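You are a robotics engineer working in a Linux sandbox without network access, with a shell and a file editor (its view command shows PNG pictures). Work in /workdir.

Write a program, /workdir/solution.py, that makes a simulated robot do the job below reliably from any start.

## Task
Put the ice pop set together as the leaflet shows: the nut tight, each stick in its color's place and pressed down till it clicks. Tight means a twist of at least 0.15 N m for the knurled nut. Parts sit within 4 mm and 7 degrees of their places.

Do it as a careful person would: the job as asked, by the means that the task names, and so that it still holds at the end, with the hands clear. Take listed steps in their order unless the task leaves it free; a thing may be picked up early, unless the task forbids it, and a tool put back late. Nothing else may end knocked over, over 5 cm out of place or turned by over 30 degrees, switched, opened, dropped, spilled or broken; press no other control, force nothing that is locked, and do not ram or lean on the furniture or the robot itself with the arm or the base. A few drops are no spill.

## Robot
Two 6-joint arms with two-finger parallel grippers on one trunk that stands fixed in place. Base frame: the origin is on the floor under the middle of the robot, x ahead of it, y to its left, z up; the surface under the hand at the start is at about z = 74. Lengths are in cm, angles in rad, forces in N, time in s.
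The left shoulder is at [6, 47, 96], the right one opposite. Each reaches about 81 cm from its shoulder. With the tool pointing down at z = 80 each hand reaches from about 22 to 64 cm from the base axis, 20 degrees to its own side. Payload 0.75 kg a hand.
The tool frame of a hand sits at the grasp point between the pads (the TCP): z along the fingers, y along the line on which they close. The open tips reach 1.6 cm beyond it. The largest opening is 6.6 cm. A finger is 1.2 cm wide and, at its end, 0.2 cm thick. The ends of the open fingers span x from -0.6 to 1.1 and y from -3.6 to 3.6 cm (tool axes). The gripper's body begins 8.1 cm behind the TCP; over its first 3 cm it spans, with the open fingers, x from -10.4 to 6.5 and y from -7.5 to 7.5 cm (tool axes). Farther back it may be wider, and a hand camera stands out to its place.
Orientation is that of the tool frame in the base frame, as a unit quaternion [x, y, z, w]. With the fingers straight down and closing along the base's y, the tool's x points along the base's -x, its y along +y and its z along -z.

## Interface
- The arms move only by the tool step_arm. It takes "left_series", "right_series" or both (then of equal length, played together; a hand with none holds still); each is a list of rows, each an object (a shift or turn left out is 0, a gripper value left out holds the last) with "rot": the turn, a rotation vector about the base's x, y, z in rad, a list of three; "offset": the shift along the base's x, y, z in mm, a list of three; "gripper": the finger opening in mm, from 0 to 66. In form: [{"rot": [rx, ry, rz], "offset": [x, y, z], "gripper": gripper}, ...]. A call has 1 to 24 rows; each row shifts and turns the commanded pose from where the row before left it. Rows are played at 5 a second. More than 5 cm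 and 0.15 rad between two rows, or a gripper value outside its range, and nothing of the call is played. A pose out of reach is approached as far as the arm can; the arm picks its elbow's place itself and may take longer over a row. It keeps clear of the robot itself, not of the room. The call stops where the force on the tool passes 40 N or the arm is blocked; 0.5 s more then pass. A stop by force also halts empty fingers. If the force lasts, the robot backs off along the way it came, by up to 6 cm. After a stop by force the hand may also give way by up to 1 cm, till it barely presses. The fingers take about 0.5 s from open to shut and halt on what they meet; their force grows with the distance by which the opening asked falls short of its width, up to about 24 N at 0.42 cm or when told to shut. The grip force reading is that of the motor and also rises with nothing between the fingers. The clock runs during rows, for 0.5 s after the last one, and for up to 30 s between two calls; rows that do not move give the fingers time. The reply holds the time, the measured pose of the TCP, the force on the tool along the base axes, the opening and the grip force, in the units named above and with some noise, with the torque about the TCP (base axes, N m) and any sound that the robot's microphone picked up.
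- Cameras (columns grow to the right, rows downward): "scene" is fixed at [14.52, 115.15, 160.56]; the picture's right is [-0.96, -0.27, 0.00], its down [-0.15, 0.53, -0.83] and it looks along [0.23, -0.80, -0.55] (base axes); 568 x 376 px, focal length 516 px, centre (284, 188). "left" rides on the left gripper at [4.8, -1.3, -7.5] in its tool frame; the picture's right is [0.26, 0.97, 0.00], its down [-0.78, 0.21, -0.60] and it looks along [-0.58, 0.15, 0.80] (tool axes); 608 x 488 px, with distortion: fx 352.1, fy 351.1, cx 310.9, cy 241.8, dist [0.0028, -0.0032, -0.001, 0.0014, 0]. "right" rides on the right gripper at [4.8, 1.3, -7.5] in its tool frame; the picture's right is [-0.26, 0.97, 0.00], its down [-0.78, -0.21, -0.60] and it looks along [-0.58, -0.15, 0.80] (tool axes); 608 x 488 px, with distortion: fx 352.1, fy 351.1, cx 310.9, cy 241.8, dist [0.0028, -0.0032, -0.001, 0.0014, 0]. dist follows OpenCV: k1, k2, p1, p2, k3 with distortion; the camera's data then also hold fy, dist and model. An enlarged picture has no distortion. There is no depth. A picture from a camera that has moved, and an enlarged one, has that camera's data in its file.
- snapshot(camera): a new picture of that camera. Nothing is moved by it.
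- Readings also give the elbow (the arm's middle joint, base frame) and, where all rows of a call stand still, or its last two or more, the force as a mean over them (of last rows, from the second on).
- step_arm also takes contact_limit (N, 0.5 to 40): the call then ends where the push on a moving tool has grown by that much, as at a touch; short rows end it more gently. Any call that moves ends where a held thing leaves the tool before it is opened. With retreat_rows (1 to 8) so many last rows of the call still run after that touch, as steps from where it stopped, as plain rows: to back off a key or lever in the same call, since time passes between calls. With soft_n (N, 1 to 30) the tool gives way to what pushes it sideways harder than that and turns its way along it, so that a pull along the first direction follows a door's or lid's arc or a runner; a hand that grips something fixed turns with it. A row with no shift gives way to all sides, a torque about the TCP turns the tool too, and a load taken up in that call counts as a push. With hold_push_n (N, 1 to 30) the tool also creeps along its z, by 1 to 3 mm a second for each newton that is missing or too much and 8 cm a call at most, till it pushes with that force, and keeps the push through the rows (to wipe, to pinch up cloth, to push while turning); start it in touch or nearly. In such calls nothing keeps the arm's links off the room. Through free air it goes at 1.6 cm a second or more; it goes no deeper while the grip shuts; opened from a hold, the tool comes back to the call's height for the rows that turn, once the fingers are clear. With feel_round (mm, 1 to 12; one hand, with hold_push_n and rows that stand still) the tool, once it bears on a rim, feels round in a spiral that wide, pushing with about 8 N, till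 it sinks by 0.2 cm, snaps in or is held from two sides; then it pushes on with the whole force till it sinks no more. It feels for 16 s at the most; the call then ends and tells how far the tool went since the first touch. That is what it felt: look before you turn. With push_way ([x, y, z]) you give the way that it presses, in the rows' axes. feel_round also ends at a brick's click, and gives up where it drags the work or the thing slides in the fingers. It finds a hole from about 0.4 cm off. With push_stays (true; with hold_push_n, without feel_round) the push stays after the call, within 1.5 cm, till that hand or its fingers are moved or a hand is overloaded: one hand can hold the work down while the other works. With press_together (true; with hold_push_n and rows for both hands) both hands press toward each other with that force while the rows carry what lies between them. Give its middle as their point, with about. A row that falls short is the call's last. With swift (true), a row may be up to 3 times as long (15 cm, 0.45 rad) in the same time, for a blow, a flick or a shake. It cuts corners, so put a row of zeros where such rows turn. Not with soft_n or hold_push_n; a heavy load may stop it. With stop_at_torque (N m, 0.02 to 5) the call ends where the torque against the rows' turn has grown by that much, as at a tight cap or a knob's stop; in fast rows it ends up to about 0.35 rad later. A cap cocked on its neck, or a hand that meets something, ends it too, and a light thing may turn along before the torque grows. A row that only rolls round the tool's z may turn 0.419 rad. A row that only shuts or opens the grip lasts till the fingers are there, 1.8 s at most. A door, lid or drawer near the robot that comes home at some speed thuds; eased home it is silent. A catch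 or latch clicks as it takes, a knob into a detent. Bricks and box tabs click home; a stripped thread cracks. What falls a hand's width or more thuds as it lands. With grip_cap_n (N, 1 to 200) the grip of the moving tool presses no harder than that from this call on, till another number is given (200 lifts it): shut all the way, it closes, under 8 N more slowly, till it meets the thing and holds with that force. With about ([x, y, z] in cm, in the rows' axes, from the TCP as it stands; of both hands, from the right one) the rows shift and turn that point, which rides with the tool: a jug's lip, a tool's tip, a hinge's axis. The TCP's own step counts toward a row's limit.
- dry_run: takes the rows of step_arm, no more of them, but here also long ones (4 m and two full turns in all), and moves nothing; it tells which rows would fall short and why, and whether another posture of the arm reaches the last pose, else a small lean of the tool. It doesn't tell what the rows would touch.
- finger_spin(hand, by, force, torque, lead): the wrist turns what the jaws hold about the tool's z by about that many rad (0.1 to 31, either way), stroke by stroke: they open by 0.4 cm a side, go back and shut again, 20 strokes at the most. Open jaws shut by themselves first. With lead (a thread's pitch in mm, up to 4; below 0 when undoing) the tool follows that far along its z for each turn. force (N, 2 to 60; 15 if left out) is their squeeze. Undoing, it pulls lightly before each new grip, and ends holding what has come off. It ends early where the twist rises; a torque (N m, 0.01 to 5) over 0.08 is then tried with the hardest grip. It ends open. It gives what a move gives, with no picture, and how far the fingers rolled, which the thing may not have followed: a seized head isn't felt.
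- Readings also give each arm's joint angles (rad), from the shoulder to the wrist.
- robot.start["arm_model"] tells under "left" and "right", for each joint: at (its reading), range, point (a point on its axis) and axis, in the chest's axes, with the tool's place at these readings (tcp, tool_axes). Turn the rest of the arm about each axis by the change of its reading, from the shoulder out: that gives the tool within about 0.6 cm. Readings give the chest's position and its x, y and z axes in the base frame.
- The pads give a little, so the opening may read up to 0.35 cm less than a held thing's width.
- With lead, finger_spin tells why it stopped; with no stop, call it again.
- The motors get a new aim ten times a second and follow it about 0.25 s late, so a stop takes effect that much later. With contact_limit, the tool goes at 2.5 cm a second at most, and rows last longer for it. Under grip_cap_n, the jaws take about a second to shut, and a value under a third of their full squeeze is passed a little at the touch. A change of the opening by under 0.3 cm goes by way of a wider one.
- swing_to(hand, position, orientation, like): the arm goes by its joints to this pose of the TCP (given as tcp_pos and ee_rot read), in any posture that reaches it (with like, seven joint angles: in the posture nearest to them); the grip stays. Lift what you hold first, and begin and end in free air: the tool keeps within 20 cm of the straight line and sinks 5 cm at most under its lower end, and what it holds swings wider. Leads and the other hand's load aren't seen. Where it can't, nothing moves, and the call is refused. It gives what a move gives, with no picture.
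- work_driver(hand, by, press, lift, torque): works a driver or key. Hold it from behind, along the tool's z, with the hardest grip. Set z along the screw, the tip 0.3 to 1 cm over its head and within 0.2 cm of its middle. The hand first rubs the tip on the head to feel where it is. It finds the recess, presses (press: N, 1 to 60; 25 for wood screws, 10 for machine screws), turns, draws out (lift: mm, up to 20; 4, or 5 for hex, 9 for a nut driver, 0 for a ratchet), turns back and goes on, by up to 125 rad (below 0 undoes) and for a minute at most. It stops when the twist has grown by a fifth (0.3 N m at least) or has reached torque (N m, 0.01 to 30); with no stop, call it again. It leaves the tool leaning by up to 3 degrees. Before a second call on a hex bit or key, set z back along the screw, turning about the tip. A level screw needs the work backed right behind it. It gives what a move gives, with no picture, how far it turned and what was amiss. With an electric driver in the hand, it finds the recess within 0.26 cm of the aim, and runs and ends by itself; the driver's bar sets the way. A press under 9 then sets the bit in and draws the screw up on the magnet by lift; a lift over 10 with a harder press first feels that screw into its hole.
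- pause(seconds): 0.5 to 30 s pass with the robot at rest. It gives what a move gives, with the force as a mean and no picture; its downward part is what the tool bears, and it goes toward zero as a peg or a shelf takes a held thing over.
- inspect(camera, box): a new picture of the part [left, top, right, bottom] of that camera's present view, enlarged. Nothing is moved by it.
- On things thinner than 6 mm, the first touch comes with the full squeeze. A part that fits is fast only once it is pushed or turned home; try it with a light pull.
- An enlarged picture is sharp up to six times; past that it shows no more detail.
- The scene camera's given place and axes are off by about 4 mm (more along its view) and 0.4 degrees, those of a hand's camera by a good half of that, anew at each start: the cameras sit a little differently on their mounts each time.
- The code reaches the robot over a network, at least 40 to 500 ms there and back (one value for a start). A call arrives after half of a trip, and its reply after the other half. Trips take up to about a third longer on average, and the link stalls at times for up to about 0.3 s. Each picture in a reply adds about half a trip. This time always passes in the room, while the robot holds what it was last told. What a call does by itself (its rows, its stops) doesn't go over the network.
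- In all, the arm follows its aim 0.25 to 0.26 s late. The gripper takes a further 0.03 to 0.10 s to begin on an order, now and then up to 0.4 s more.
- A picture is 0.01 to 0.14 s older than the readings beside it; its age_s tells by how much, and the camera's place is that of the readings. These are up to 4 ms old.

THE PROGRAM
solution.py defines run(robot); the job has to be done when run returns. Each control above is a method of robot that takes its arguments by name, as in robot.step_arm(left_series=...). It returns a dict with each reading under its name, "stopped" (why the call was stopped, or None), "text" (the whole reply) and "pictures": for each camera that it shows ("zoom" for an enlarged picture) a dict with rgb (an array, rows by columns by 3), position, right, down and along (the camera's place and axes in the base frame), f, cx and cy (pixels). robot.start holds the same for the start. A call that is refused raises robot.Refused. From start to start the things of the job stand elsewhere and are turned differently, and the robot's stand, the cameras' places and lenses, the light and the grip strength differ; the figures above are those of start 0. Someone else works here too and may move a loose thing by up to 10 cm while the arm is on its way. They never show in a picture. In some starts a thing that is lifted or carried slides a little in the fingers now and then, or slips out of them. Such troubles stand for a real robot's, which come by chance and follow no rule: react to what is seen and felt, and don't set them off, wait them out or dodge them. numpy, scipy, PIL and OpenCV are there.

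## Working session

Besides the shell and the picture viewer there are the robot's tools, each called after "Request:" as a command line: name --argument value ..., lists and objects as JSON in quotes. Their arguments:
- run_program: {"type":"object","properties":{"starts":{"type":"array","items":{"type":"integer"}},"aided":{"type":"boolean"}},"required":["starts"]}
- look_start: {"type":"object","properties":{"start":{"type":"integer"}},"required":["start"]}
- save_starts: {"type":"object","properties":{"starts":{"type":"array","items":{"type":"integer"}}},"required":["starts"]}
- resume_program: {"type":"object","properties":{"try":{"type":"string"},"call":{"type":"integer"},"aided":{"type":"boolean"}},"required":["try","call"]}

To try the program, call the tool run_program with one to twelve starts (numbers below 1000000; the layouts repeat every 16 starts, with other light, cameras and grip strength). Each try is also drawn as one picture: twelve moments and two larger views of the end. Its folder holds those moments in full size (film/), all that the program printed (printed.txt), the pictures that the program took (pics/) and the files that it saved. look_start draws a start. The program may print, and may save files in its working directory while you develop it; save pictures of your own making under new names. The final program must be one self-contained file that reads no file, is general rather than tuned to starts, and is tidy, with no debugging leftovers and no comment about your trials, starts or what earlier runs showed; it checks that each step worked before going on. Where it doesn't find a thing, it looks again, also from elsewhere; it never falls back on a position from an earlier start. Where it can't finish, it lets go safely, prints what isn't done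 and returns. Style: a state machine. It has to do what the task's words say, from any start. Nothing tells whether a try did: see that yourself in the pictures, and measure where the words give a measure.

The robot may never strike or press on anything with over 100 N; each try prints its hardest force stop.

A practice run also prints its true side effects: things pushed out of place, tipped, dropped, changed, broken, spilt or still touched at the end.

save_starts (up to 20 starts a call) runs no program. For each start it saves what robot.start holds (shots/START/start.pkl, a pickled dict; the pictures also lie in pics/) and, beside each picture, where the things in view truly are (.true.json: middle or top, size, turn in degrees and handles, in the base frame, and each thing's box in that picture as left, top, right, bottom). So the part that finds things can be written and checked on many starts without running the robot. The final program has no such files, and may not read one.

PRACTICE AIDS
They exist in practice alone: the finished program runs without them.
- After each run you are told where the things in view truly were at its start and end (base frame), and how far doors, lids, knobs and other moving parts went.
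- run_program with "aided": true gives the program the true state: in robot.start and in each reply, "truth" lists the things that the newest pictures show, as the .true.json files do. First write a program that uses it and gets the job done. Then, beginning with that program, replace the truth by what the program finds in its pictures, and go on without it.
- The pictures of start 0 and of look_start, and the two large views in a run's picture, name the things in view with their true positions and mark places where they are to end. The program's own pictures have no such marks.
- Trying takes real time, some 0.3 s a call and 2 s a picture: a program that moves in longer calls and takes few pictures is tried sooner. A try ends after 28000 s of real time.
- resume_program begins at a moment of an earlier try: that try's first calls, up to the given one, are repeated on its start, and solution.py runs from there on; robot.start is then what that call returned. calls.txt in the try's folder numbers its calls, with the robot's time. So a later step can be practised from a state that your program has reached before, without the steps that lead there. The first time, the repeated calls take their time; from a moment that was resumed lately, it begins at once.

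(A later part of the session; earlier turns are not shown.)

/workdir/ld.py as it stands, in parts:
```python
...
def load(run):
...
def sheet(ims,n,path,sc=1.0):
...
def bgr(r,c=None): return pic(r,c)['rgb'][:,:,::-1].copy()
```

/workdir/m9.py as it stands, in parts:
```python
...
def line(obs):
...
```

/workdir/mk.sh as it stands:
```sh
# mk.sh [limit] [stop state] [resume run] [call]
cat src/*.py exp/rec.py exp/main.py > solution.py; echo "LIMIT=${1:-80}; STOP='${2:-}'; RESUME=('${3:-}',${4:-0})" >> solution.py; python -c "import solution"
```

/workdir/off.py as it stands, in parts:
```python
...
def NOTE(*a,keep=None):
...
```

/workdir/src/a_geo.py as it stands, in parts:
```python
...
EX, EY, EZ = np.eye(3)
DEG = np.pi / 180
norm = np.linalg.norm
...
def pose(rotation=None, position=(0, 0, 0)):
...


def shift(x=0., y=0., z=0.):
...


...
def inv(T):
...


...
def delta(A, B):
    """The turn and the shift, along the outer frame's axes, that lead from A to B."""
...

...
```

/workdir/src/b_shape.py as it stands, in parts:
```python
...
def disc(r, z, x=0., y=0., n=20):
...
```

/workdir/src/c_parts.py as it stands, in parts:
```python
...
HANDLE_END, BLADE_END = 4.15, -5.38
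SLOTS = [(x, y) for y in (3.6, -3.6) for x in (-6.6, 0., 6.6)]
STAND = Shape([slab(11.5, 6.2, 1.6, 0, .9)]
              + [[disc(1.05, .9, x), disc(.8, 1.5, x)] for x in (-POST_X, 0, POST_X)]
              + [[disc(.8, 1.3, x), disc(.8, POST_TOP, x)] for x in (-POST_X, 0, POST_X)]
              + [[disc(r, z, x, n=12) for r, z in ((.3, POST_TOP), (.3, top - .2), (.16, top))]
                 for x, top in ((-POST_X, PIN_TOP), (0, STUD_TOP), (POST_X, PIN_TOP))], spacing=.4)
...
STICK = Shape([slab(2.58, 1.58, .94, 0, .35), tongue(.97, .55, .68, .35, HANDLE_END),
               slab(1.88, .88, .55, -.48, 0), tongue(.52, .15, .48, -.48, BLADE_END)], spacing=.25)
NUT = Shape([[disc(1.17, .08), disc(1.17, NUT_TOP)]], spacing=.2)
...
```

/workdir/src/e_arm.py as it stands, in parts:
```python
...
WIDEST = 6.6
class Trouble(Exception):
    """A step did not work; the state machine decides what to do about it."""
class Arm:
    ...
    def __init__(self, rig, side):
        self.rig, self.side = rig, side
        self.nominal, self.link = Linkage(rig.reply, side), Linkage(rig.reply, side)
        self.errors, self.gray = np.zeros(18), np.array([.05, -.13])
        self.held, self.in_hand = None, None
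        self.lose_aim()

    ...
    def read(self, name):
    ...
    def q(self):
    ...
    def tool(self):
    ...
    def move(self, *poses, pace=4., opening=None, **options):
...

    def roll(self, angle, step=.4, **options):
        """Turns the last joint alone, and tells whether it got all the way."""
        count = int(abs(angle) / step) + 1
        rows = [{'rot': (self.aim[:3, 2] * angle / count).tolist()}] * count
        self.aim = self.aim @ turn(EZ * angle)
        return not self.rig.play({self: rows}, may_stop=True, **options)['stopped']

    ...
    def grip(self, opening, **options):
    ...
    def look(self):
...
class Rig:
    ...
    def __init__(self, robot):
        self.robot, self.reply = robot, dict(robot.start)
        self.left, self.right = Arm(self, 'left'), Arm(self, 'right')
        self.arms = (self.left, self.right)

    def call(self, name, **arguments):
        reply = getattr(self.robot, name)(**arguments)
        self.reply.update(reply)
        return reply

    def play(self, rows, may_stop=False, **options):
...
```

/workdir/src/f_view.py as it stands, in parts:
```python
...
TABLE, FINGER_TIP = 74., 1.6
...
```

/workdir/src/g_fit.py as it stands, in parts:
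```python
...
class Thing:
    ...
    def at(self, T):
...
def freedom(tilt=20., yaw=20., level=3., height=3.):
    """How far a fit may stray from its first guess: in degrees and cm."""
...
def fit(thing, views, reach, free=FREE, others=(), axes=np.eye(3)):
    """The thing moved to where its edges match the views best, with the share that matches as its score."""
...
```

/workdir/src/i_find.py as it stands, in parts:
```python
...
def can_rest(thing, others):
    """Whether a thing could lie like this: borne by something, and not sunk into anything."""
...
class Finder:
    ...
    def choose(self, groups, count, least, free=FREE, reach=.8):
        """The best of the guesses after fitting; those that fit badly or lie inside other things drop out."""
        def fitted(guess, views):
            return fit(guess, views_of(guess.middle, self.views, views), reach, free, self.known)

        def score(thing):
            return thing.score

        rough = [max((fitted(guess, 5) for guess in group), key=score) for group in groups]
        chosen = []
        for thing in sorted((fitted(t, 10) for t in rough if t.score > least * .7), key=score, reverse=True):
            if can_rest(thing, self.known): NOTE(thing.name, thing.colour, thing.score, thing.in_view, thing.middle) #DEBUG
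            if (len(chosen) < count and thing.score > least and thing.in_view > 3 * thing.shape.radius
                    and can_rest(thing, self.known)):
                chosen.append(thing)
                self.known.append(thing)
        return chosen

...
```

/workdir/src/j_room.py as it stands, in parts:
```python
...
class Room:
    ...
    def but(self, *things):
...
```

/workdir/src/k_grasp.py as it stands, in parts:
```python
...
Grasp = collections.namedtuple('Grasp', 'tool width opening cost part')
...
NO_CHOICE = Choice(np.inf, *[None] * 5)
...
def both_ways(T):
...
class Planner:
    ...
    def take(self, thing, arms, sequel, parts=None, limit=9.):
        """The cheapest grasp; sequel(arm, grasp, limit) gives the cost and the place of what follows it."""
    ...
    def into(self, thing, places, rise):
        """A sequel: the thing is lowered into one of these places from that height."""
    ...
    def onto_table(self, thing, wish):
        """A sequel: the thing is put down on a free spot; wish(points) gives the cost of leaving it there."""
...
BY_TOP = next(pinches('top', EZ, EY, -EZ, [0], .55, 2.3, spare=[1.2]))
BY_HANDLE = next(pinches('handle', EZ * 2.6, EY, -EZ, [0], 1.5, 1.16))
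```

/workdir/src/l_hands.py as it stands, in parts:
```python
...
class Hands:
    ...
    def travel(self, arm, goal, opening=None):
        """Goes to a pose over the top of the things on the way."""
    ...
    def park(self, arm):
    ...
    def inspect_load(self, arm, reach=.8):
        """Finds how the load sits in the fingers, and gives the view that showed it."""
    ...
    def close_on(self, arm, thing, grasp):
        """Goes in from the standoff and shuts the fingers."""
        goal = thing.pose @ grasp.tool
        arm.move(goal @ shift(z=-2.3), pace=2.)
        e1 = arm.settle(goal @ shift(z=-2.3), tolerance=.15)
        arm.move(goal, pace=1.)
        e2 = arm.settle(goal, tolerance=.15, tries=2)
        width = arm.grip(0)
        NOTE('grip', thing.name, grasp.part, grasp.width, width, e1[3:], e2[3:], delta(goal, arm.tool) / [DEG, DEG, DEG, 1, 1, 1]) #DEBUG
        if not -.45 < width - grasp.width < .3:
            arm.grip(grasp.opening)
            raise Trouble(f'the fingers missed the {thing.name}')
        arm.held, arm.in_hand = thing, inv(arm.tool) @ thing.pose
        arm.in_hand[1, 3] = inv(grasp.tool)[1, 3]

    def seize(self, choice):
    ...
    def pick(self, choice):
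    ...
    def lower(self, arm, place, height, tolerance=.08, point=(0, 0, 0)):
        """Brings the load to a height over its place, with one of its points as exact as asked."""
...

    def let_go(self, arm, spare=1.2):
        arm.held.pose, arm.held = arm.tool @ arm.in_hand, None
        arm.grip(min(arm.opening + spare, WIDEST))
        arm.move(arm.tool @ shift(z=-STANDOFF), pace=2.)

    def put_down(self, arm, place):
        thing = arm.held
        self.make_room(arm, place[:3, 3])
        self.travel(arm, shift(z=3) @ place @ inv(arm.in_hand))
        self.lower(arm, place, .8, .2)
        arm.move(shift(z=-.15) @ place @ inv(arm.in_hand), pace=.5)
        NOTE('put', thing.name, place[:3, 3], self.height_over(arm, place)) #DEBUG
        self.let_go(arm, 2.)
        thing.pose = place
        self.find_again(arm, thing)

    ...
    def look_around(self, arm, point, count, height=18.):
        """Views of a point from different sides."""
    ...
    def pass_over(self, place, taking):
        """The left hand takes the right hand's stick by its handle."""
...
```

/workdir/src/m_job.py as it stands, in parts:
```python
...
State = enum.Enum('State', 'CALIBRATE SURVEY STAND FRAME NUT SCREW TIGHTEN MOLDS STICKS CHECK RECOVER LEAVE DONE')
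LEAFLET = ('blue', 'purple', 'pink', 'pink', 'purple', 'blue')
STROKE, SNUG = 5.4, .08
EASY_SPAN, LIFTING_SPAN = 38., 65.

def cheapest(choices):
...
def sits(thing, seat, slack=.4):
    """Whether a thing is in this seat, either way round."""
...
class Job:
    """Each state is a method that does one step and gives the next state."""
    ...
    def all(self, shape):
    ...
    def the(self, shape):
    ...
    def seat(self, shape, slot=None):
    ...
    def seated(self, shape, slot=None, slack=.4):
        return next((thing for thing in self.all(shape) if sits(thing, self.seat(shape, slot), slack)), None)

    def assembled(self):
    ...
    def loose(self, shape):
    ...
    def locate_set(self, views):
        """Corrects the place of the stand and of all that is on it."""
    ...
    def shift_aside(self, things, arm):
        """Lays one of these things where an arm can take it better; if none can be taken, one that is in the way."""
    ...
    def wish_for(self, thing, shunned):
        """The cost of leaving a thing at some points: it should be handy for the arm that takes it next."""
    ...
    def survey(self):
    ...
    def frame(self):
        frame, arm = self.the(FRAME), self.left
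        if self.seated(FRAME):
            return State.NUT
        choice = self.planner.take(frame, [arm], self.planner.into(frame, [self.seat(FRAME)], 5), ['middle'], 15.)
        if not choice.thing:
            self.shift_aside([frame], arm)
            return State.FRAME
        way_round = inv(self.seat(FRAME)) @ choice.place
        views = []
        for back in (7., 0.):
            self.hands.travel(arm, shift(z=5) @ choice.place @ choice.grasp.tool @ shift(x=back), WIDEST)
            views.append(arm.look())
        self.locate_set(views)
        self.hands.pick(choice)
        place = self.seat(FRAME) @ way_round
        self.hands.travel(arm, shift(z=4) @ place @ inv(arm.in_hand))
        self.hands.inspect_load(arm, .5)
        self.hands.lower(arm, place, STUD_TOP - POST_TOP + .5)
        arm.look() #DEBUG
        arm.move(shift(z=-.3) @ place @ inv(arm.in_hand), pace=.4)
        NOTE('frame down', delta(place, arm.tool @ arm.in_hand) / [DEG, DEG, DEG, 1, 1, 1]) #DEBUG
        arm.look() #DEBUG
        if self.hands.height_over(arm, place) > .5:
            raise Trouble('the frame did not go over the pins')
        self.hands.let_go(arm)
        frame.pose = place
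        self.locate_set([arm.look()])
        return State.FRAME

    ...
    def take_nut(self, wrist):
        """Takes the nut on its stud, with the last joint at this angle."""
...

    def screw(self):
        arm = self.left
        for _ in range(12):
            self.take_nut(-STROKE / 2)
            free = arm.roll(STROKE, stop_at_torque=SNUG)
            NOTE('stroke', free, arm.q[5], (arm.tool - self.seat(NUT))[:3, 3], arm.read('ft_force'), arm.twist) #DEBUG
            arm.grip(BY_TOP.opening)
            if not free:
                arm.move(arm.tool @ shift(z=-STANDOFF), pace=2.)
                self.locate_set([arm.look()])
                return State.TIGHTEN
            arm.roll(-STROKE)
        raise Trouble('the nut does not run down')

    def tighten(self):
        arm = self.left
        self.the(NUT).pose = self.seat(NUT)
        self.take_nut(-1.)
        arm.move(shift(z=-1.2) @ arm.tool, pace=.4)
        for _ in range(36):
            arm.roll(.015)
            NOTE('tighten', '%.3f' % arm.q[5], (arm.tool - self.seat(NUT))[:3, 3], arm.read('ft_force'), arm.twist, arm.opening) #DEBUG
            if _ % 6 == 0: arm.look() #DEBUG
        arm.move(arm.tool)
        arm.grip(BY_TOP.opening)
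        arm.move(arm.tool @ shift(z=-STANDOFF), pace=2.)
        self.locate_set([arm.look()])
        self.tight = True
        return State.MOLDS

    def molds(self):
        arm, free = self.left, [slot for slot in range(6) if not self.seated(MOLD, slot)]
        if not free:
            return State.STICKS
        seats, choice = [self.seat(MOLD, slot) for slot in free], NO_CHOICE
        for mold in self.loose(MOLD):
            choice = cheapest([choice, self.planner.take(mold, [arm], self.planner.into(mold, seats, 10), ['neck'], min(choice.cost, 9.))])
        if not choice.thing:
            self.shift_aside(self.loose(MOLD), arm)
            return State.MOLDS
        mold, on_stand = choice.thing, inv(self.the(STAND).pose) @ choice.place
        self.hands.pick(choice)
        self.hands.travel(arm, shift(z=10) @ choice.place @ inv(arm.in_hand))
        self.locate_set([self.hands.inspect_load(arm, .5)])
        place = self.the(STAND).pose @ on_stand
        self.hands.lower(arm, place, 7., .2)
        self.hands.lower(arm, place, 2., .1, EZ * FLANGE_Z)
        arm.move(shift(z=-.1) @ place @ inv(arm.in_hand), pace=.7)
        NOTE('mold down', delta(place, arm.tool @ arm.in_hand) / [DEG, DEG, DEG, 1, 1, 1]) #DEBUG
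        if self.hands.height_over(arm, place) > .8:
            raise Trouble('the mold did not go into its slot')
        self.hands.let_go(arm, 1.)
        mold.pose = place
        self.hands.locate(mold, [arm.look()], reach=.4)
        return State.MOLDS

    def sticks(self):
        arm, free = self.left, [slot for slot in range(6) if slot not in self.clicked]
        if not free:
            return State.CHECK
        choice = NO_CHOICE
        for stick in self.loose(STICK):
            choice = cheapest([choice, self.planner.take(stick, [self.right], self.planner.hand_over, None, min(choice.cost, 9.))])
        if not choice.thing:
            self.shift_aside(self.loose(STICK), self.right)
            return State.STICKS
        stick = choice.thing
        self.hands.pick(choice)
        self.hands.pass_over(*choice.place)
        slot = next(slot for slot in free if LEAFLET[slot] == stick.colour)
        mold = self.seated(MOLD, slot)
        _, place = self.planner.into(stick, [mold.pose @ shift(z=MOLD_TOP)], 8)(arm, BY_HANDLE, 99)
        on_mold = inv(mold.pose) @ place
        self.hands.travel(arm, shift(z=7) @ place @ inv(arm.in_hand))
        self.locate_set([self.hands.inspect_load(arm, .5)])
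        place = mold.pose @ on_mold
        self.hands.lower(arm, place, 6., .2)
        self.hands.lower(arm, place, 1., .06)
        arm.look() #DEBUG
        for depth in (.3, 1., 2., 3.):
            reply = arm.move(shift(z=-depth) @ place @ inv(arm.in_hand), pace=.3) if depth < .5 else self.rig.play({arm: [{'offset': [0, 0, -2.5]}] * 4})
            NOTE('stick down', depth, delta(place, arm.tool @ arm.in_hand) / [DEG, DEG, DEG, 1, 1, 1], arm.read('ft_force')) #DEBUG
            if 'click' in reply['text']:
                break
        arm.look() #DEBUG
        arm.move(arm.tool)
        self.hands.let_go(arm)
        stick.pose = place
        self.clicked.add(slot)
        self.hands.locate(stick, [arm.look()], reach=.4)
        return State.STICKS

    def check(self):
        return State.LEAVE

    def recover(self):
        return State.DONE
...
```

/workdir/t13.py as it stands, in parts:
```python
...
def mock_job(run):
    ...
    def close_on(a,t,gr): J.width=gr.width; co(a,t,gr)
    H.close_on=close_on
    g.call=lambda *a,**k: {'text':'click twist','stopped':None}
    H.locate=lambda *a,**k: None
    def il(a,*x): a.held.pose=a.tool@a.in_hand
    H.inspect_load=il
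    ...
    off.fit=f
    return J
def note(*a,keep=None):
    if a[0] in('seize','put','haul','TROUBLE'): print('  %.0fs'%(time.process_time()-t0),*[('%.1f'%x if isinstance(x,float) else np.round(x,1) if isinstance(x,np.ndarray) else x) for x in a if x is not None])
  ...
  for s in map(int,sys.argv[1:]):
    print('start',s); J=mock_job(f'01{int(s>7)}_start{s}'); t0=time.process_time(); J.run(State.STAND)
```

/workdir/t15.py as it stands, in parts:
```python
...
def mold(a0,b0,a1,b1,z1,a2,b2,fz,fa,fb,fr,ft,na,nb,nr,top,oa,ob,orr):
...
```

```bash
cd /workdir; cut -c1-220 runs/015_start0/trace.txt | grep -v "mold\|lower 7\|lower 2\|STATE MOLDS"; grep "mold down" runs/015_start0/trace.txt
```

```text
[2] STATE NUT clock 349.60 cpu 0.51
[2] seize nut [37.66  6.42 74.75] left top 2.30 tilt 0.00 then 0.06 cost 0.40 [0.  0.  3.5]
[6] locate nut 0.71 11.18 [-0.01  0.01 -2.55 -0.   -0.01 -0.  ]
[11] grip nut top 2.30 2.25 [0.05 0.01 0.01] [-0.15 -0.02 -0.03] [0.16 0.11 0.27 0.24 0.02 0.05]
[13] load nut 0.66 6.62 [ 0.    0.01  0.   -0.13 -0.04 -0.03] 2.25
[16] load nut 0.66 6.79 [-0.   -0.01  0.    0.02  0.08  0.13] 2.25
[16] locate frame 0.72 74.05 [ 0.01 -0.06  0.08 -0.01 -0.   -0.02]
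[20] lower 1.60 [ 0.07 -0.19 -0.12 -0.01 -0.04 -0.  ]
[21] nut down [ 0.54 -0.28  0.19  0.07  0.26  0.75] [-0.1, 0.5, 10.1]
[23] nut started [-0.08 -0.06  0.29] [-0.8, -3.6, 6.5] 0.06
[25] STATE SCREW clock 402.90 cpu 1.18
[28] locate frame 0.74 62.57 [ 0.07 -0.04  0.15 -0.12  0.08  0.02]
[30] take nut [ 0.02 -0.08  0.05]
[32] stroke True 2.69 [0.07 0.11 1.91] [-1.7, 0.5, -0.2] 0.01
[35] locate frame 0.73 41.87 [-0.04 -0.01 -0.54  0.01  0.1  -0.01]
[38] take nut [-0.08  0.02 -0.05]
[40] stroke True 2.69 [0.18 0.09 2.13] [-1.7, -1.0, 0.9] 0.03
[43] locate frame 0.76 52.93 [-0.15  0.06 41.65  0.11  0.05 -0.01]
[47] take nut [ 0.1  -0.05 -0.04]
[49] stroke True 2.67 [-0.07  0.04  2.11] [-1.4, -0.4, -0.8] 0.01
[52] locate frame 0.77 58.89 [-0.   -0.05 61.66 -0.    0.07 -0.02]
[56] take nut [0.05 0.02 0.04]
[58] stroke True 2.70 [-0.05 -0.18  2.03] [-2.8, -1.9, 0.3] 0.03
[61] locate frame 0.77 57.96 [ -0.07   0.06 -12.31  -0.02  -0.21   0.01]
[64] take nut [ 0.09  0.01 -0.02]
[66] stroke True 2.69 [-0.03 -0.04  2.07] [1.3, 0.0, 0.1] 0.02
[69] locate frame 0.77 57.76 [-0.04  0.02 -0.72 -0.03 -0.02  0.01]
[69] take nut [-0.03  0.08 -0.01]
[71] stroke True 2.70 [-0.06 -0.05  2.01] [1.3, 0.2, -0.5] 0.02
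[74] locate frame 0.77 56.65 [-0.07 -0.01 -4.08  0.02 -0.15 -0.  ]
[74] take nut [ 0.02 -0.08  0.07]
[76] stroke True 2.70 [-0.13  0.13  1.93] [-1.4, -0.6, 0.2] -0.01
[79] locate frame 0.75 59.58 [-0.1  -0.   -5.2  -0.07  0.07 -0.  ]
[79] take nut [-0.01  0.01  0.07]
[81] step_arm >> stopped in row 6 (left hand): the torque grew by the amount asked; the commanded pose is now the measured one
[81] stroke False -0.67 [ 0.03 -0.03  1.98] [-1.3, 0.4, -0.8] -0.10
[84] locate frame 0.75 81.63 [  0.03  -0.13 -44.15   0.22   0.11   0.03]
[84] STATE TIGHTEN clock 528.40 cpu 2.78
[88] locate frame 0.73 72.92 [ 0.11  0.02  0.07 -0.02  0.02 -0.02]
[89] take nut [ 0.03  0.01 -0.04]
[92] tighten -0.991 [-0.    0.15  1.6 ] [-5.8, -2.0, 14.7] -0.02 2.26
[94] tighten -0.980 [-0.    0.15  1.6 ] [-5.8, -2.4, 14.4] 0.10 2.25
[95] tighten -0.970 [0.01 0.16 1.52] [-5.2, -2.2, 15.3] 0.12 2.25
[96] tighten -0.956 [0.05 0.08 1.52] [-2.9, -0.7, 17.7] 0.13 2.24
[97] tighten -0.946 [0.07 0.09 1.6 ] [-3.0, -1.2, 18.9] 0.16 2.27
[98] tighten -0.925 [0.   0.06 1.55] [-4.3, -0.2, 18.8] 0.09 2.27
[99] tighten -0.909 [0.   0.06 1.55] [-7.2, -2.9, 17.9] 0.13 2.24
[101] tighten -0.895 [0.   0.06 1.55] [-5.5, -3.9, 17.9] 0.13 2.23
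[102] tighten -0.876 [0.   0.06 1.55] [-8.0, -2.9, 19.7] 0.07 2.19
[103] tighten -0.867 [0.   0.06 1.55] [-7.1, -3.2, 18.1] 0.14 2.19
[104] tighten -0.855 [0.   0.06 1.55] [-6.9, -3.1, 18.6] 0.16 2.18
[105] tighten -0.839 [ 0.04 -0.02  1.55] [-7.7, -3.0, 18.3] 0.20 2.18
[106] tighten -0.822 [ 0.04 -0.02  1.55] [-7.6, -3.3, 19.7] 0.14 2.17
[108] tighten -0.811 [ 0.04 -0.02  1.55] [-7.0, -3.4, 17.8] 0.21 2.15
[109] tighten -0.797 [ 0.05 -0.05  1.55] [-7.2, -3.5, 18.2] 0.20 2.15
[110] tighten -0.781 [ 0.05 -0.05  1.55] [-7.0, -2.8, 17.8] 0.24 2.15
[111] tighten -0.769 [ 0.05 -0.05  1.55] [-6.8, -3.3, 17.9] 0.27 2.15
[112] tighten -0.748 [ 0.05 -0.05  1.55] [-6.6, -3.5, 18.0] 0.24 2.15
[113] tighten -0.736 [ 0.05 -0.05  1.55] [-6.6, -2.5, 18.1] 0.20 2.15
[115] tighten -0.726 [ 0.05 -0.05  1.55] [-5.5, -2.4, 16.6] 0.27 2.14
[116] tighten -0.713 [ 0.06 -0.06  1.55] [-6.5, -3.5, 16.6] 0.34 2.14
[117] tighten -0.701 [0.03 0.01 1.55] [-6.3, -2.2, 15.9] 0.41 2.14
[118] tighten -0.685 [ 0.04 -0.01  1.55] [-6.1, -3.6, 16.9] 0.40 2.13
[119] tighten -0.671 [ 0.04 -0.01  1.55] [-7.8, -2.9, 17.4] 0.42 2.13
[120] tighten -0.658 [ 0.05 -0.04  1.55] [-7.4, -3.7, 17.8] 0.42 2.13
[122] tighten -0.642 [ 0.05 -0.04  1.55] [-7.2, -4.3, 17.2] 0.43 2.13
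[123] tighten -0.628 [ 0.03 -0.09  1.55] [-7.5, -3.4, 18.3] 0.44 2.13
[124] tighten -0.610 [-0.01 -0.01  1.55] [-7.7, -2.9, 17.7] 0.41 2.13
[125] tighten -0.595 [ 0.   -0.03  1.55] [-7.3, -3.4, 18.4] 0.39 2.13
[126] tighten -0.584 [ 0.03 -0.09  1.55] [-5.9, -2.3, 19.4] 0.48 2.13
[127] tighten -0.565 [ 0.03 -0.09  1.55] [-6.5, -2.8, 17.7] 0.39 2.13
[129] tighten -0.548 [ 0.   -0.03  1.55] [-6.9, -2.6, 18.1] 0.43 2.13
[130] tighten -0.528 [ 0.   -0.03  1.55] [-6.9, -5.2, 17.4] 0.40 2.13
[131] tighten -0.521 [ 0.03 -0.09  1.55] [-5.7, -3.1, 17.4] 0.44 2.13
[132] tighten -0.504 [ 0.02 -0.06  1.55] [-7.1, -3.4, 19.0] 0.42 2.13
[133] tighten -0.488 [ 0.03 -0.09  1.55] [-6.2, -4.2, 18.0] 0.41 2.13
[137] locate frame 0.72 80.95 [ 0.01 -0.04 -0.18  0.13  0.02  0.02]
[147] locate frame 0.73 46.88 [ 0.04 -0.15 -0.04 -0.08 -0.04  0.06]
[163] locate frame 0.77 21.64 [ 0.07  0.08  0.09  0.04  0.05 -0.03]
[179] locate frame 0.66 77.09 [ 0.33  0.09  0.18  0.01 -0.04  0.01]
[195] locate frame 0.68 28.92 [-0.1  -0.14 -0.22  0.    0.05 -0.03]
[211] locate frame 0.75 33.99 [ 0.05 -0.1  -0.04 -0.05 -0.01  0.05]
[230] locate frame 0.80 13.68 [-0.01 -0.07  0.21  0.05  0.03 -0.04]
[237] STATE STICKS clock 799.60 cpu 7.05
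[237] seize stick pink [ 38.71 -13.34  76.71] right blade 0.30 tilt 10.32 then 55.00 cost 0.58 [0.  0.  3.5]
[239] locate stick pink 0.81 17.73 [ 0.02 -0.1  -0.26 -0.01  0.06  0.01]
[242] grip stick blade 0.30 0.23 [ 0.03 -0.09 -0.09] [-0.11 -0.01 -0.17] [-0.04 -0.34  0.54  0.06  0.07  0.1 ]
[244] load stick 0.75 13.17 [ 0.39 -0.2  -0.16 -0.06  0.08  0.02] 0.23
[247] load stick 0.65 14.14 [ 2.31  1.74  1.   -0.03 -0.18 -0.02] 0.23
[249] meet 0.76 [-0.28 -1.61 -1.51 -0.07  0.22 -0.21]
[253] grip stick handle 1.16 1.13 [-0.01  0.02 -0.2 ] [-0.03  0.05 -0.03] [-0.04 -0.44 -0.16  0.06 -0.1   0.06]
[256] load stick 0.68 9.41 [ 0.97 -2.05  0.18  0.09 -0.05  0.27] 1.13
[259] load stick 0.73 9.75 [ 0.11  0.81  0.66 -0.1   0.04  0.02] 1.13
[259] locate frame 0.82 43.81 [-0.14 -0.07 -0.3   0.04 -0.05 -0.02]
[260] lower 6.00 [ 0.12  0.44  0.17 -0.14  0.02 -0.12]
[265] lower 1.00 [-0.03  0.14  0.28  0.04  0.12  0.11]
[267] step_arm >> heard: snap
[267] stick down 0.30 [-0.03 -0.1   0.06 -0.07  0.    0.04] [1.8, 0.2, 8.2]
[268] stick down 1.00 [ 0.13 -0.83  0.13  0.15  0.04 -0.  ] [-1.0, -0.5, 20.2]
[269] stick down 2.00 [ 0.41 -1.58  0.16  0.34  0.11 -0.2 ] [-3.0, -1.6, 25.3]
[270] stick down 3.00 [ 0.27 -1.76  0.31  0.36  0.15 -1.09] [-4.3, -0.9, 26.7]
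[272] step_arm >> stops so far: 1, the hardest at 43 N | stopped in row 2 (left hand): the force on the tool passed its limit at 43 N (the readings are from after the stop); the commanded pose is now the measured one
[272] TROUBLE stopped in row 2 (left hand): the force on the tool passed its limit at 43 N (the readings are from after the stop); the commanded pose is now the measured one
[272] STATE RECOVER clock 873.40 cpu 10.81
[272] real 426.62 cpu 10.81
[150] mold down [ 0.    0.4  -0.14 -0.13  0.04 -0.12]
[167] mold down [-0.04 -0.25  0.07 -0.02  0.03 -0.13]
[182] mold down [ 0.25  0.16 -0.35  0.03  0.    0.01]
[199] mold down [-0.04 -0.27  0.03 -0.05  0.04 -0.08]
[214] mold down [ 0.03  0.28  0.08 -0.03  0.02  0.06]
[234] mold down [ 0.16  0.27  0.25 -0.02  0.08 -0.03]
```

```bash
cd /workdir; python - <<'E'
from ld import *
L=load('015_start0')
for i,(n,k,r) in enumerate(L):
    if n=='snapshot' and i<150:
        T={t['name']:t for t in r['truth']}
        print(i,r['clock'] if 'clock' in r else '',*[(T[x]['centre'],T[x]['yaw'],T[x].get('tilt')) for x in('ice pop stand','knurled nut') if x in T])
print([ (i,r['left_finger_force']) for i,(n,k,r) in enumerate(L) if n=='step_arm' and 28<i<52])
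sheet([bgr(L[i][2]) for i in(22,43,121,239,244,247,249,259,266)],3,'v/a.png',.8)
E
```

```text
6  ([44.1, 64.8, 78.3], 90.0, 0) ([37.5, 6.3, 74.8], -4.0, 0)
13  ([44.1, 64.8, 78.3], 90.0, 0) ([37.8, 6.3, 78.1], -4.0, 0)
16  ([44.1, 64.8, 78.3], 90.0, 0) ([44.2, 64.8, 87.5], 118.0, 1)
22  ([44.1, 64.8, 78.3], 90.0, 0) ([44.2, 65.1, 83.5], 117.0, 1)
28  ([44.0, 64.9, 78.3], 90.0, 0) ([44.0, 64.9, 83.1], 168.0, 0)
35  ([44.0, 65.1, 78.3], 89.0, 0) ([44.0, 65.1, 83.0], -147.0, 0)
43  ([44.1, 65.1, 78.3], -49.0, 0) ([44.1, 65.1, 83.0], -99.0, 0)
52  ([44.0, 65.3, 78.3], -167.0, 0) ([44.0, 65.3, 82.9], -50.0, 0)
61  ([44.0, 65.0, 78.3], -180.0, 0) ([44.0, 65.0, 82.8], 1.0, 0)
69  ([43.9, 64.9, 78.3], 180.0, 0) ([43.9, 64.9, 82.7], 51.0, 0)
74  ([43.9, 64.8, 78.3], 176.0, 0) ([43.9, 64.8, 82.6], 103.0, 0)
79  ([43.8, 64.8, 78.3], 170.0, 0) ([43.8, 64.8, 82.6], 156.0, 0)
84  ([44.1, 65.0, 78.3], 126.0, 0) ([44.1, 65.0, 82.5], 45.0, 0)
88  ([44.1, 65.0, 78.3], 126.0, 0) ([44.1, 65.0, 82.5], 45.0, 0)
93  ([44.1, 65.0, 78.3], 126.0, 0) ([44.1, 65.0, 82.5], 45.0, 0)
100  ([44.1, 65.0, 78.3], 126.0, 0) ([44.1, 65.0, 82.5], 45.0, 0)
107  ([44.1, 65.0, 78.3], 126.0, 0) ([44.1, 65.0, 82.5], 45.0, 0)
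114  ([44.1, 65.0, 78.3], 126.0, 0) ([44.1, 65.0, 82.5], 42.0, 0)
121  ([44.1, 65.0, 78.3], 126.0, 0) ([44.1, 65.0, 82.5], 40.0, 0)
128  ([44.2, 65.0, 78.3], 126.0, 0) ([44.2, 65.0, 82.5], 36.0, 0)
137  ([44.2, 65.0, 78.3], 126.0, 0) ([44.2, 65.0, 82.5], 32.0, 0)
139  ([44.2, 65.0, 78.3], 126.0, 0) ([44.2, 65.0, 82.5], 32.0, 0)
144  ([44.2, 65.0, 78.3], 126.0, 0) ([44.2, 65.0, 82.5], 32.0, 0)
147  ([44.2, 65.0, 78.3], 126.0, 0) ([44.2, 65.0, 82.5], 32.0, 0)
[(29, 0.1), (30, 0.1), (31, 24.2), (32, 24.3), (33, 0.1), (34, 0.1), (36, 0.0), (37, 0.0), (38, 0.1), (39, 24.2), (40, 23.8), (41, 0.0), (42, 0.1), (44, 0.1), (45, 0.1), (46, 0.2), (47, 0.1), (48, 23.8), (49, 23.7), (50, 0.1), (51, 0.0)]
```

View /workdir/v/a.png

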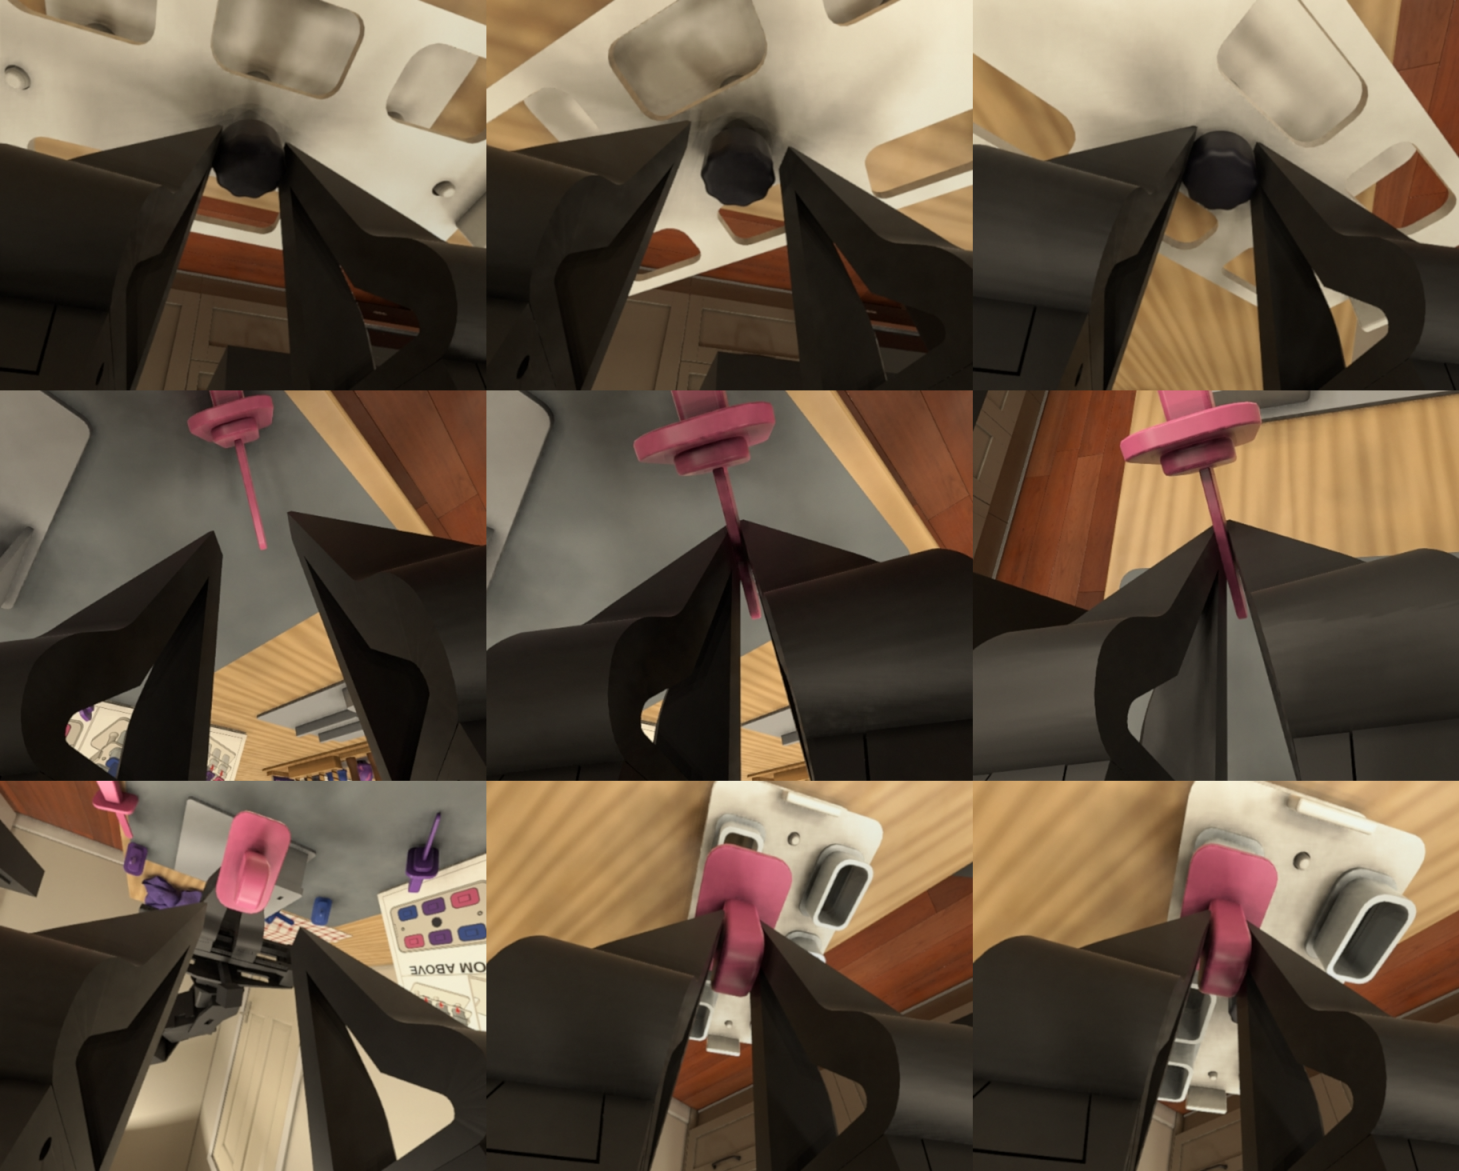

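```bash
cd /workdir && python - <<'E'
s=open('src/m_job.py').read()
a=s.index("    def screw(self)"); b=s.index("    def molds(self)")
s=s[:a]+'''    def screw(self):
        """Runs the nut down stroke by stroke; a light push keeps the stand from turning along."""
        arm = self.left
        for _ in range(12):
            self.take_nut(-STROKE / 2)
            arm.nudge([-EZ * .4] * 2)
            free = arm.roll(STROKE, stop_at_torque=SNUG)
            NOTE('stroke', free, arm.q[5], (arm.tool - self.seat(NUT))[:3, 3], arm.read('ft_force'), arm.twist) #DEBUG
            if not free:
                self.hands.let_go(arm)
                return State.TIGHTEN
            arm.nudge([EZ * .8])
            arm.grip(BY_TOP.opening)
            arm.roll(-STROKE)
        raise Trouble('the nut does not run down')

    def tighten(self):
        arm, nut = self.left, self.the(NUT)
        views = [arm.look()]
        self.locate_set(views)
        seen = max((fit(nut.at(shift(z=z) @ self.seat(NUT)), views, .3, freedom(.1, 1, .02, .3)) for z in (0, .4, .8)),
                   key=lambda thing: thing.score)
        NOTE('nut height', seen.score, delta(self.seat(NUT), seen.pose)[3:], keep=[seen]) #DEBUG
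        if seen.score < .3:
            raise Trouble('the nut is not on its stud')
        nut.pose, twists = seen.pose, [0]
        if not self.seated(NUT, slack=.3):
            return State.SCREW
        self.take_nut(-1.)
        arm.nudge([-EZ * .4] * 3)
        while len(twists) < 40 and np.mean(twists[-2:]) < FIRM_TWIST:
            arm.roll(.03 if twists[-1] > TIGHT else .07)
            twists.append(arm.twist)
        NOTE('tighten', np.array(twists), arm.read('ft_force')) #DEBUG
        arm.roll(-.03)
        arm.nudge([EZ * 1.2])
        self.hands.let_go(arm)
        self.tight = np.mean(sorted(twists)[-3:]) > TIGHT + WRIST_FRICTION
        return State.MOLDS if self.tight else State.SCREW

'''+s[b:]
s=s.replace("STROKE, SNUG = 5.4, .08","STROKE, SNUG, TIGHT, FIRM_TWIST, WRIST_FRICTION = 5.4, .1, .15, .35, .1")
a=s.index("    def sticks(self)")
s=s[:a]+'''    def sticks(self):
        arm, choice = self.left, NO_CHOICE
        if len(self.clicked) == len(SLOTS):
            return State.CHECK
        waiting = [slot for slot in range(6) if slot not in self.clicked]
        for slot in waiting:
            if self.seated(STICK, slot, .9):
                return self.press_again(slot)

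        def into_mold(stick):
            return self.planner.into(stick, [self.seat(STICK, slot) for slot in waiting if LEAFLET[slot] == stick.colour], 7)

        for stick in self.loose(STICK):
            for hand, sequel, parts in ((arm, into_mold(stick), ['handle']), (self.right, self.planner.hand_over, None)):
                choice = cheapest([choice, self.planner.take(stick, [hand], sequel, parts, min(choice.cost, 9.))])
        if not choice.thing:
            self.shift_aside(self.loose(STICK), self.right)
            return State.STICKS
        stick, place = choice.thing, choice.place
        self.hands.pick(choice)
        if choice.arm is not arm:
            self.hands.pass_over(*choice.place)
            _, place = into_mold(stick)(arm, BY_HANDLE._replace(tool=inv(arm.in_hand)), np.inf)
            if place is None:
                raise Trouble('the mold is out of reach')
        slot = next(slot for slot in waiting if sits(stick.at(place), self.seat(STICK, slot)))
        on_stand = inv(self.the(STAND).pose) @ place
        self.hands.travel(arm, shift(z=7) @ place @ inv(arm.in_hand))
        self.locate_set([self.hands.inspect_load(arm)])
        self.hands.lower(arm, self.the(STAND).pose @ on_stand, 6., .2, EZ * BLADE_END)
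        for _ in range(3):
            place = self.the(STAND).pose @ on_stand
            self.hands.lower(arm, place, 1., .07)
            if self.hands.press_home(arm, place):
                self.hands.let_go(arm)
                stick.pose = place
                self.clicked.add(slot)
                return State.STICKS
            arm.move(shift(z=2.5) @ arm.tool, pace=1.)
            self.locate_set([self.hands.inspect_load(arm)])
        raise Trouble('the stick did not click')

    def press_again(self, slot):
        """Presses home a stick that stands loose in its mold."""
        stick = self.seated(STICK, slot, .9)
        choice = self.planner.take(stick, [self.left], self.planner.into(stick, [stick.pose], 0), ['handle'])
        if not choice.thing:
            raise Trouble('no way to take the stick')
        self.hands.seize(choice)
        if not self.hands.press_home(self.left, min(both_ways(self.seat(STICK, slot)), key=lambda T: norm(delta(T, stick.pose)))):
            raise Trouble('the stick did not click')
        self.hands.let_go(self.left)
        self.clicked.add(slot)
        return State.STICKS

    def check(self):
        views = self.hands.look_around(self.left, self.the(NUT).middle, 4, 21.)
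        self.locate_set(views)
        for part in self.assembled(): #DEBUG
            seen = fit(part, views, .4, freedom(3, 3, .3, .3), self.room.but(part)) #DEBUG
            NOTE('check', part.name, seen.score, seen.in_view, delta(part.pose, seen.pose) / [DEG, DEG, DEG, 1, 1, 1]) #DEBUG
        self.hands.park(self.left); self.hands.park(self.right); self.survey() #DEBUG
        return State.LEAVE

    def recover(self):
        """Empties and parks both hands, so that the table can be looked over anew."""
        if sum(self.troubles.values()) > PATIENCE + 4:
            return State.DONE
        for arm in self.rig.arms:
            thing, self.hands_busy = arm.held, None
            if thing and arm.opening > .12 and thing is not (self.right.held if arm is self.left else None):
                grasp = Grasp(inv(arm.in_hand), arm.opening, min(arm.opening + 1.2, WIDEST), 0, None)
                _, place = self.planner.onto_table(thing, self.wish_for(thing, []))(arm, grasp, np.inf)
                self.hands.put_down(arm, arm.taken_from if place is None else place)
            elif arm.tool[2, 3] < TABLE + 20:
                self.hands.let_go(arm, .6)
            arm.held = None
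            self.hands.park(arm)
        return State.SURVEY if sum(self.troubles.values()) <= PATIENCE else State.LEAVE

    def leave(self):
        for arm in self.rig.arms:
            self.hands.park(arm)
        return State.DONE


def run(robot):
    Job(robot).run()
'''
s=s.replace("EASY_SPAN, LIFTING","PATIENCE = 4\nEASY_SPAN, LIFTING",1)
s=s.replace("""        return next((thing for thing in self.all(shape) if sits(thing, self.seat(shape, slot), slack)), None)""",
"""        return next((thing for thing in self.all(shape) if sits(thing, self.seat(shape, slot), slack)
                     and thing.colour in (None, LEAFLET[slot or 0])), None)""")
s=s.replace("thing, self.hands_busy = arm.held, None","thing = arm.held")
s=s.replace("        arm.look() #DEBUG\n","")
open('src/m_job.py','w').write(s)

s=open('src/l_hands.py').read()
s=s.replace("""        arm.held.pose, arm.held = arm.tool @ arm.in_hand, None
""","""        if arm.held:
            arm.held.pose, arm.held = arm.tool @ arm.in_hand, None
""")
s=s.replace("arm.held, arm.in_hand = thing, inv(arm.tool) @ thing.pose","arm.held, arm.in_hand, arm.taken_from = thing, inv(arm.tool) @ thing.pose, thing.pose")
s=s.replace("    def let_go(",'''    def press_home(self, arm, place):
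        """Presses the load down, ever harder and with a wiggle, and tells whether it snapped in."""
        snaps, circle = self.rig.snaps, np.diff(np.vstack([0 * EZ, disc(1, 0, n=8), EX, 0 * EZ]), axis=0)
        arm.move(shift(z=-.4) @ place @ inv(arm.in_hand), pace=.3)
        for radius, deeper in ((0, .3), (.2, .2), (.35, .2), (0, .5)):
            NOTE('press', self.rig.snaps > snaps, delta(place, arm.tool @ arm.in_hand) / [DEG, DEG, DEG, 1, 1, 1], arm.read('ft_force')) #DEBUG
            if self.rig.snaps > snaps:
                break
            arm.nudge([-EZ * deeper, *(circle * radius if radius else [])])
        arm.move(arm.tool, pace=1.)
        return self.rig.snaps > snaps

    def let_go(''')
open('src/l_hands.py','w').write(s)
s=open('src/e_arm.py').read()
s=s.replace("    def roll(",'''    def nudge(self, steps):
        """Shifts the aim by these steps; against something fixed this sets the push."""
        self.aim = pose(None, np.sum(steps, axis=0)) @ self.aim
        self.rig.play({self: [{'offset': (step * 10).tolist()} for step in steps]})

    def roll(''')
s=s.replace("self.held, self.in_hand = None, None","self.held = self.in_hand = self.taken_from = None")
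s=s.replace("self.robot, self.reply = robot, dict(robot.start)","self.robot, self.reply, self.snaps = robot, dict(robot.start), 0").replace("        self.reply.update(reply)\n","        self.reply.update(reply)\n        self.snaps += any(line.startswith('heard') and 'snap' in line for line in reply['text'].splitlines())\n")
open('src/e_arm.py','w').write(s)
s=open('src/i_find.py').read()
s=s.replace("if can_rest(thing, self.known): NOTE(thing.name,","if can_rest(thing, self.known): NOTE('found', thing.name,"); open('src/i_find.py','w').write(s)
s=open('t13.py').read()
s=s.replace("    return J\n","""    J.screw=lambda: (setattr(J,'tight',True),setattr(J.the(NUT),'pose',J.seat(NUT)),State.MOLDS)[2]; J.check=lambda: (print('   ok'),State.DONE)[1]; J.recover=lambda: State.DONE; H.press_home=lambda *a: True
    n=[0]
    def cp(*a):
        n[0]+=1
        if n[0]>34: raise SystemError
    off.CHECKPOINT=cp
    return J
""").replace("J.run(State.STAND)","\n    try: J.run(State.STAND)\n    except SystemError: print('   LOOP')")
open('t13.py','w').write(s)
E
cat > r13.sh <<'E'
export OMP_NUM_THREADS=1; (timeout 500 python t13.py $1 > v/o1 2>&1 & timeout 500 python t13.py $2 > v/o2 2>&1; wait); cat v/o1 v/o2 | grep -v "cost [01]\.[0-9] \|haul \[0. 0. 0.\|put stand" | sed 's/\[0.  0.  3.5\]//' | awk '/^start/{n=0} {if(n++<12 || /LOOP|ok|TROUBLE/)print}'
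E
sh mk.sh 40; bash r13.sh "0 1 2 3 4 5 6 7" "8 9 10 11 12 13 14 15"
```

```text
start 0
  4s seize nut [ 38.6 -17.8  74.8] right side 2.3 tilt 30.0 then 30.0 cost 3.5 
  4s put nut [38.   6.5 73.9] -0.2
STICKS: no way to take the stick
  17s TROUBLE no way to take the stick
start 1
  3s put mold [51.5 35.  74. ] -0.2
  6s put mold [38. 38. 74.] -0.2
  7s seize stick blue [ 59.6 -10.3  76.7] right rim 0.3 tilt 30.4 then 28.9 cost 3.3 
  7s put stick [ 36.  -18.7  76.5] -0.2
  8s haul [0. 4. 0.] 68.3
  11s seize nut [ 38.9 -34.4  74.7] right side 2.3 tilt 15.0 then 15.0 cost 2.3 
  11s put nut [33.5  6.5 73.9] -0.2
   ok
start 2
NUT: no way to take the nut
  2s TROUBLE no way to take the nut
start 3
  2s put stick [ 37.4 -11.5  76.5] -0.2
  4s seize mold [44.4 10.6 75.6] left body 4.3 tilt 5.5 then 9.0 cost 4.6 
  4s put mold [31.3 53.7 75. ] -0.2
  8s put nut [30.5  5.  73.9] -0.2
  12s seize mold [33.5 57.5 75.5] left body 4.3 tilt 9.0 then 9.0 cost 4.3 
  12s put mold [31.3 61.3 75. ] -0.2
  12s seize mold [33.5 57.5 75.5] left neck 4.5 tilt 54.0 then 30.0 cost 2.4 
   ok
start 4
  0s haul [-1.5  2.6  0. ] 67.1
  3s put stick [ 36.8 -11.   75.6] -0.2
NUT: no way to take the nut
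  3s TROUBLE no way to take the nut
start 5
  2s put stick [33.8 -9.5 75.6] -0.2
  3s put stick [33.8 -9.5 75.6] -0.2
  5s put stick [33.8 -9.5 75.6] -0.2
  7s put stick [33.8 -9.5 75.6] -0.2
  9s put stick [33.8 -9.5 75.6] -0.2
  11s put stick [33.8 -9.5 75.6] -0.2
  13s put stick [33.8 -9.5 75.6] -0.2
  15s put stick [33.8 -9.5 75.6] -0.2
  16s put stick [33.8 -9.5 75.6] -0.2
  18s put stick [33.8 -9.5 75.6] -0.2
  20s put stick [33.8 -9.5 75.6] -0.2
   LOOP
start 6
  0s haul [-0.5  0.9  0. ] 66.0
  5s put nut [29.   3.5 73.9] -0.2
  16s seize stick blue [ 44.8 -45.4  76.7] right rim 0.3 tilt 25.2 then 40.0 cost 2.1 
  17s seize stick purple [ 58.5 -24.3  75.8] right blade 1.1 tilt 17.4 then 40.0 cost 4.2 [-1.3 -0.7  3.5]
  20s put stick [ 39.1 -12.6  76.4] -0.2
   ok
start 7
  3s put nut [30.5  5.  73.9] -0.2
  6s seize mold [26.9 27.6 75.2] left body 4.3 tilt 4.5 then 9.0 cost 4.9 
  6s put mold [38.1  9.4 75. ] -0.2
  7s seize mold [35.  12.5 75.5] left body 4.3 tilt 6.0 then 6.0 cost 4.0 
  7s put mold [38.1  9.4 75. ] -0.2
  8s seize mold [35.  12.5 75.5] left body 4.3 tilt 6.0 then 6.0 cost 4.0 
  8s put mold [38.1  9.4 75. ] -0.2
  9s seize mold [35.  12.5 75.5] left body 4.3 tilt 6.0 then 6.0 cost 4.0 
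  9s put mold [38.1  9.4 75. ] -0.2
  10s seize mold [35.  12.5 75.5] left body 4.3 tilt 6.0 then 6.0 cost 4.0 
  10s put mold [38.1  9.4 75. ] -0.2
   LOOP
start 8
STAND: no way to take the stick
  1s TROUBLE no way to take the stick
start 9
  2s put stick [ 34.8 -27.4  75.6] -0.2
  4s put mold [50. 44. 74.] -0.2
  4s haul [-3.5  3.5  0. ] 70.0
  6s seize nut [ 61.9 -18.8  74.8] right side 2.3 tilt 15.0 then 15.0 cost 4.4 
  6s put nut [33.5  2.  73.9] -0.1
  6s seize nut [33.5  2.  74.8] left top 2.3 tilt 0.0 then 0.0 cost 4.3 [-3.  -1.7  2.5]
  9s seize mold [61.8  8.4 78.2] left neck 2.5 tilt 39.8 then 40.0 cost 2.2 
  10s seize mold [39.2 42.4 75.5] left body 4.3 tilt 6.5 then 6.0 cost 4.2 
  10s put mold [54.2 46.6 75. ] -0.2
  11s seize mold [50.  45.5 75.5] left neck 4.5 tilt 34.0 then 50.0 cost 5.4 [-1.5  0.   3.5]
  24s seize stick blue [ 65.3 -15.1  76.6] right rim 0.3 tilt 39.1 then 40.0 cost 6.2 
   ok
start 10
  3s seize nut [ 40.8 -42.5  74.7] right top 2.3 tilt 0.0 then 0.0 cost 3.6 [3.5 0.  2.5]
  3s put nut [27.5  3.5 73.9] -0.2
  6s seize mold [60.2  1.  78.3] left neck 4.5 tilt 50.1 then 50.0 cost 4.5 
  21s put stick [35.6 -8.7 75.6] -0.2
   ok
start 11
  4s put nut [38.   8.  73.9] -0.2
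  13s seize stick pink [28.3 10.8 76.7] right rim 0.3 tilt 29.3 then 42.3 cost 2.2 
  14s seize stick purple [ 61.5 -12.3  76.7] right rim 0.3 tilt 38.5 then 40.0 cost 2.4 
  15s seize stick blue [40.6 -8.9 75.7] right handle 1.9 tilt 3.0 then 55.0 cost 4.8 
      HANDS NEAR 2.3
   ok
start 12
  0s seize stand [55.7 14.4 78.5] left post 1.6 tilt 29.9 then 30.0 cost 4.1 
  4s put nut [33.5  5.  73.9] -0.2
  8s seize mold [44.5 61.1 75.5] left body 4.3 tilt 6.0 then 6.0 cost 4.4 
  8s put mold [47.8 20.8 75. ] -0.2
  9s seize mold [44.  23.  75.5] left body 4.3 tilt 6.0 then 6.0 cost 4.0 
  9s put mold [47.8 20.8 75. ] -0.2
  11s seize mold [44.  23.  75.5] left body 4.3 tilt 6.0 then 6.0 cost 4.0 
  11s put mold [47.8 20.8 75. ] -0.2
  12s seize mold [44.  23.  75.5] left body 4.3 tilt 6.0 then 6.0 cost 4.0 
  12s put mold [47.8 20.8 75. ] -0.2
  13s seize mold [44.  23.  75.5] left body 4.3 tilt 6.0 then 6.0 cost 4.0 
   LOOP
start 13
  1s put stick [ 30.6 -32.   76.5] -0.2
  4s put nut [30.5  5.  73.9] -0.1
  17s seize stick blue [58.5 -7.4 76.7] right blade 0.3 tilt 34.6 then 75.0 cost 2.1 
      near miss -1.6 right stick [38.62 -3.52 88.3 ]
      near miss -0.4 right None [ 33.39 -63.6  102.  ]
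  18s put stick [30.4 -6.  76.5] -0.1
   ok
start 14
  1s put stick [ 55.1 -43.   75.6] -0.2
  1s seize stand [57.8  0.4 78.5] left post 1.6 tilt 44.9 then 45.0 cost 2.3 
  1s haul [-3.5  3.5  0. ] 69.8
NUT: no way to take the nut
  2s TROUBLE no way to take the nut
start 15
  1s put stick [37.  -7.3 76.5] -0.2
  3s put stick [37.  -7.3 76.5] -0.2
  4s put stick [37.  -7.3 76.5] -0.2
  6s put stick [37.  -7.3 76.5] -0.2
  7s put stick [37.  -7.3 76.5] -0.2
  9s put stick [37.  -7.3 76.5] -0.2
  10s put stick [37.  -7.3 76.5] -0.2
  12s put stick [37.  -7.3 76.5] -0.2
  13s put stick [37.  -7.3 76.5] -0.2
  15s put stick [37.  -7.3 76.5] -0.2
  17s put stick [37.  -7.3 76.5] -0.2
   LOOP
```

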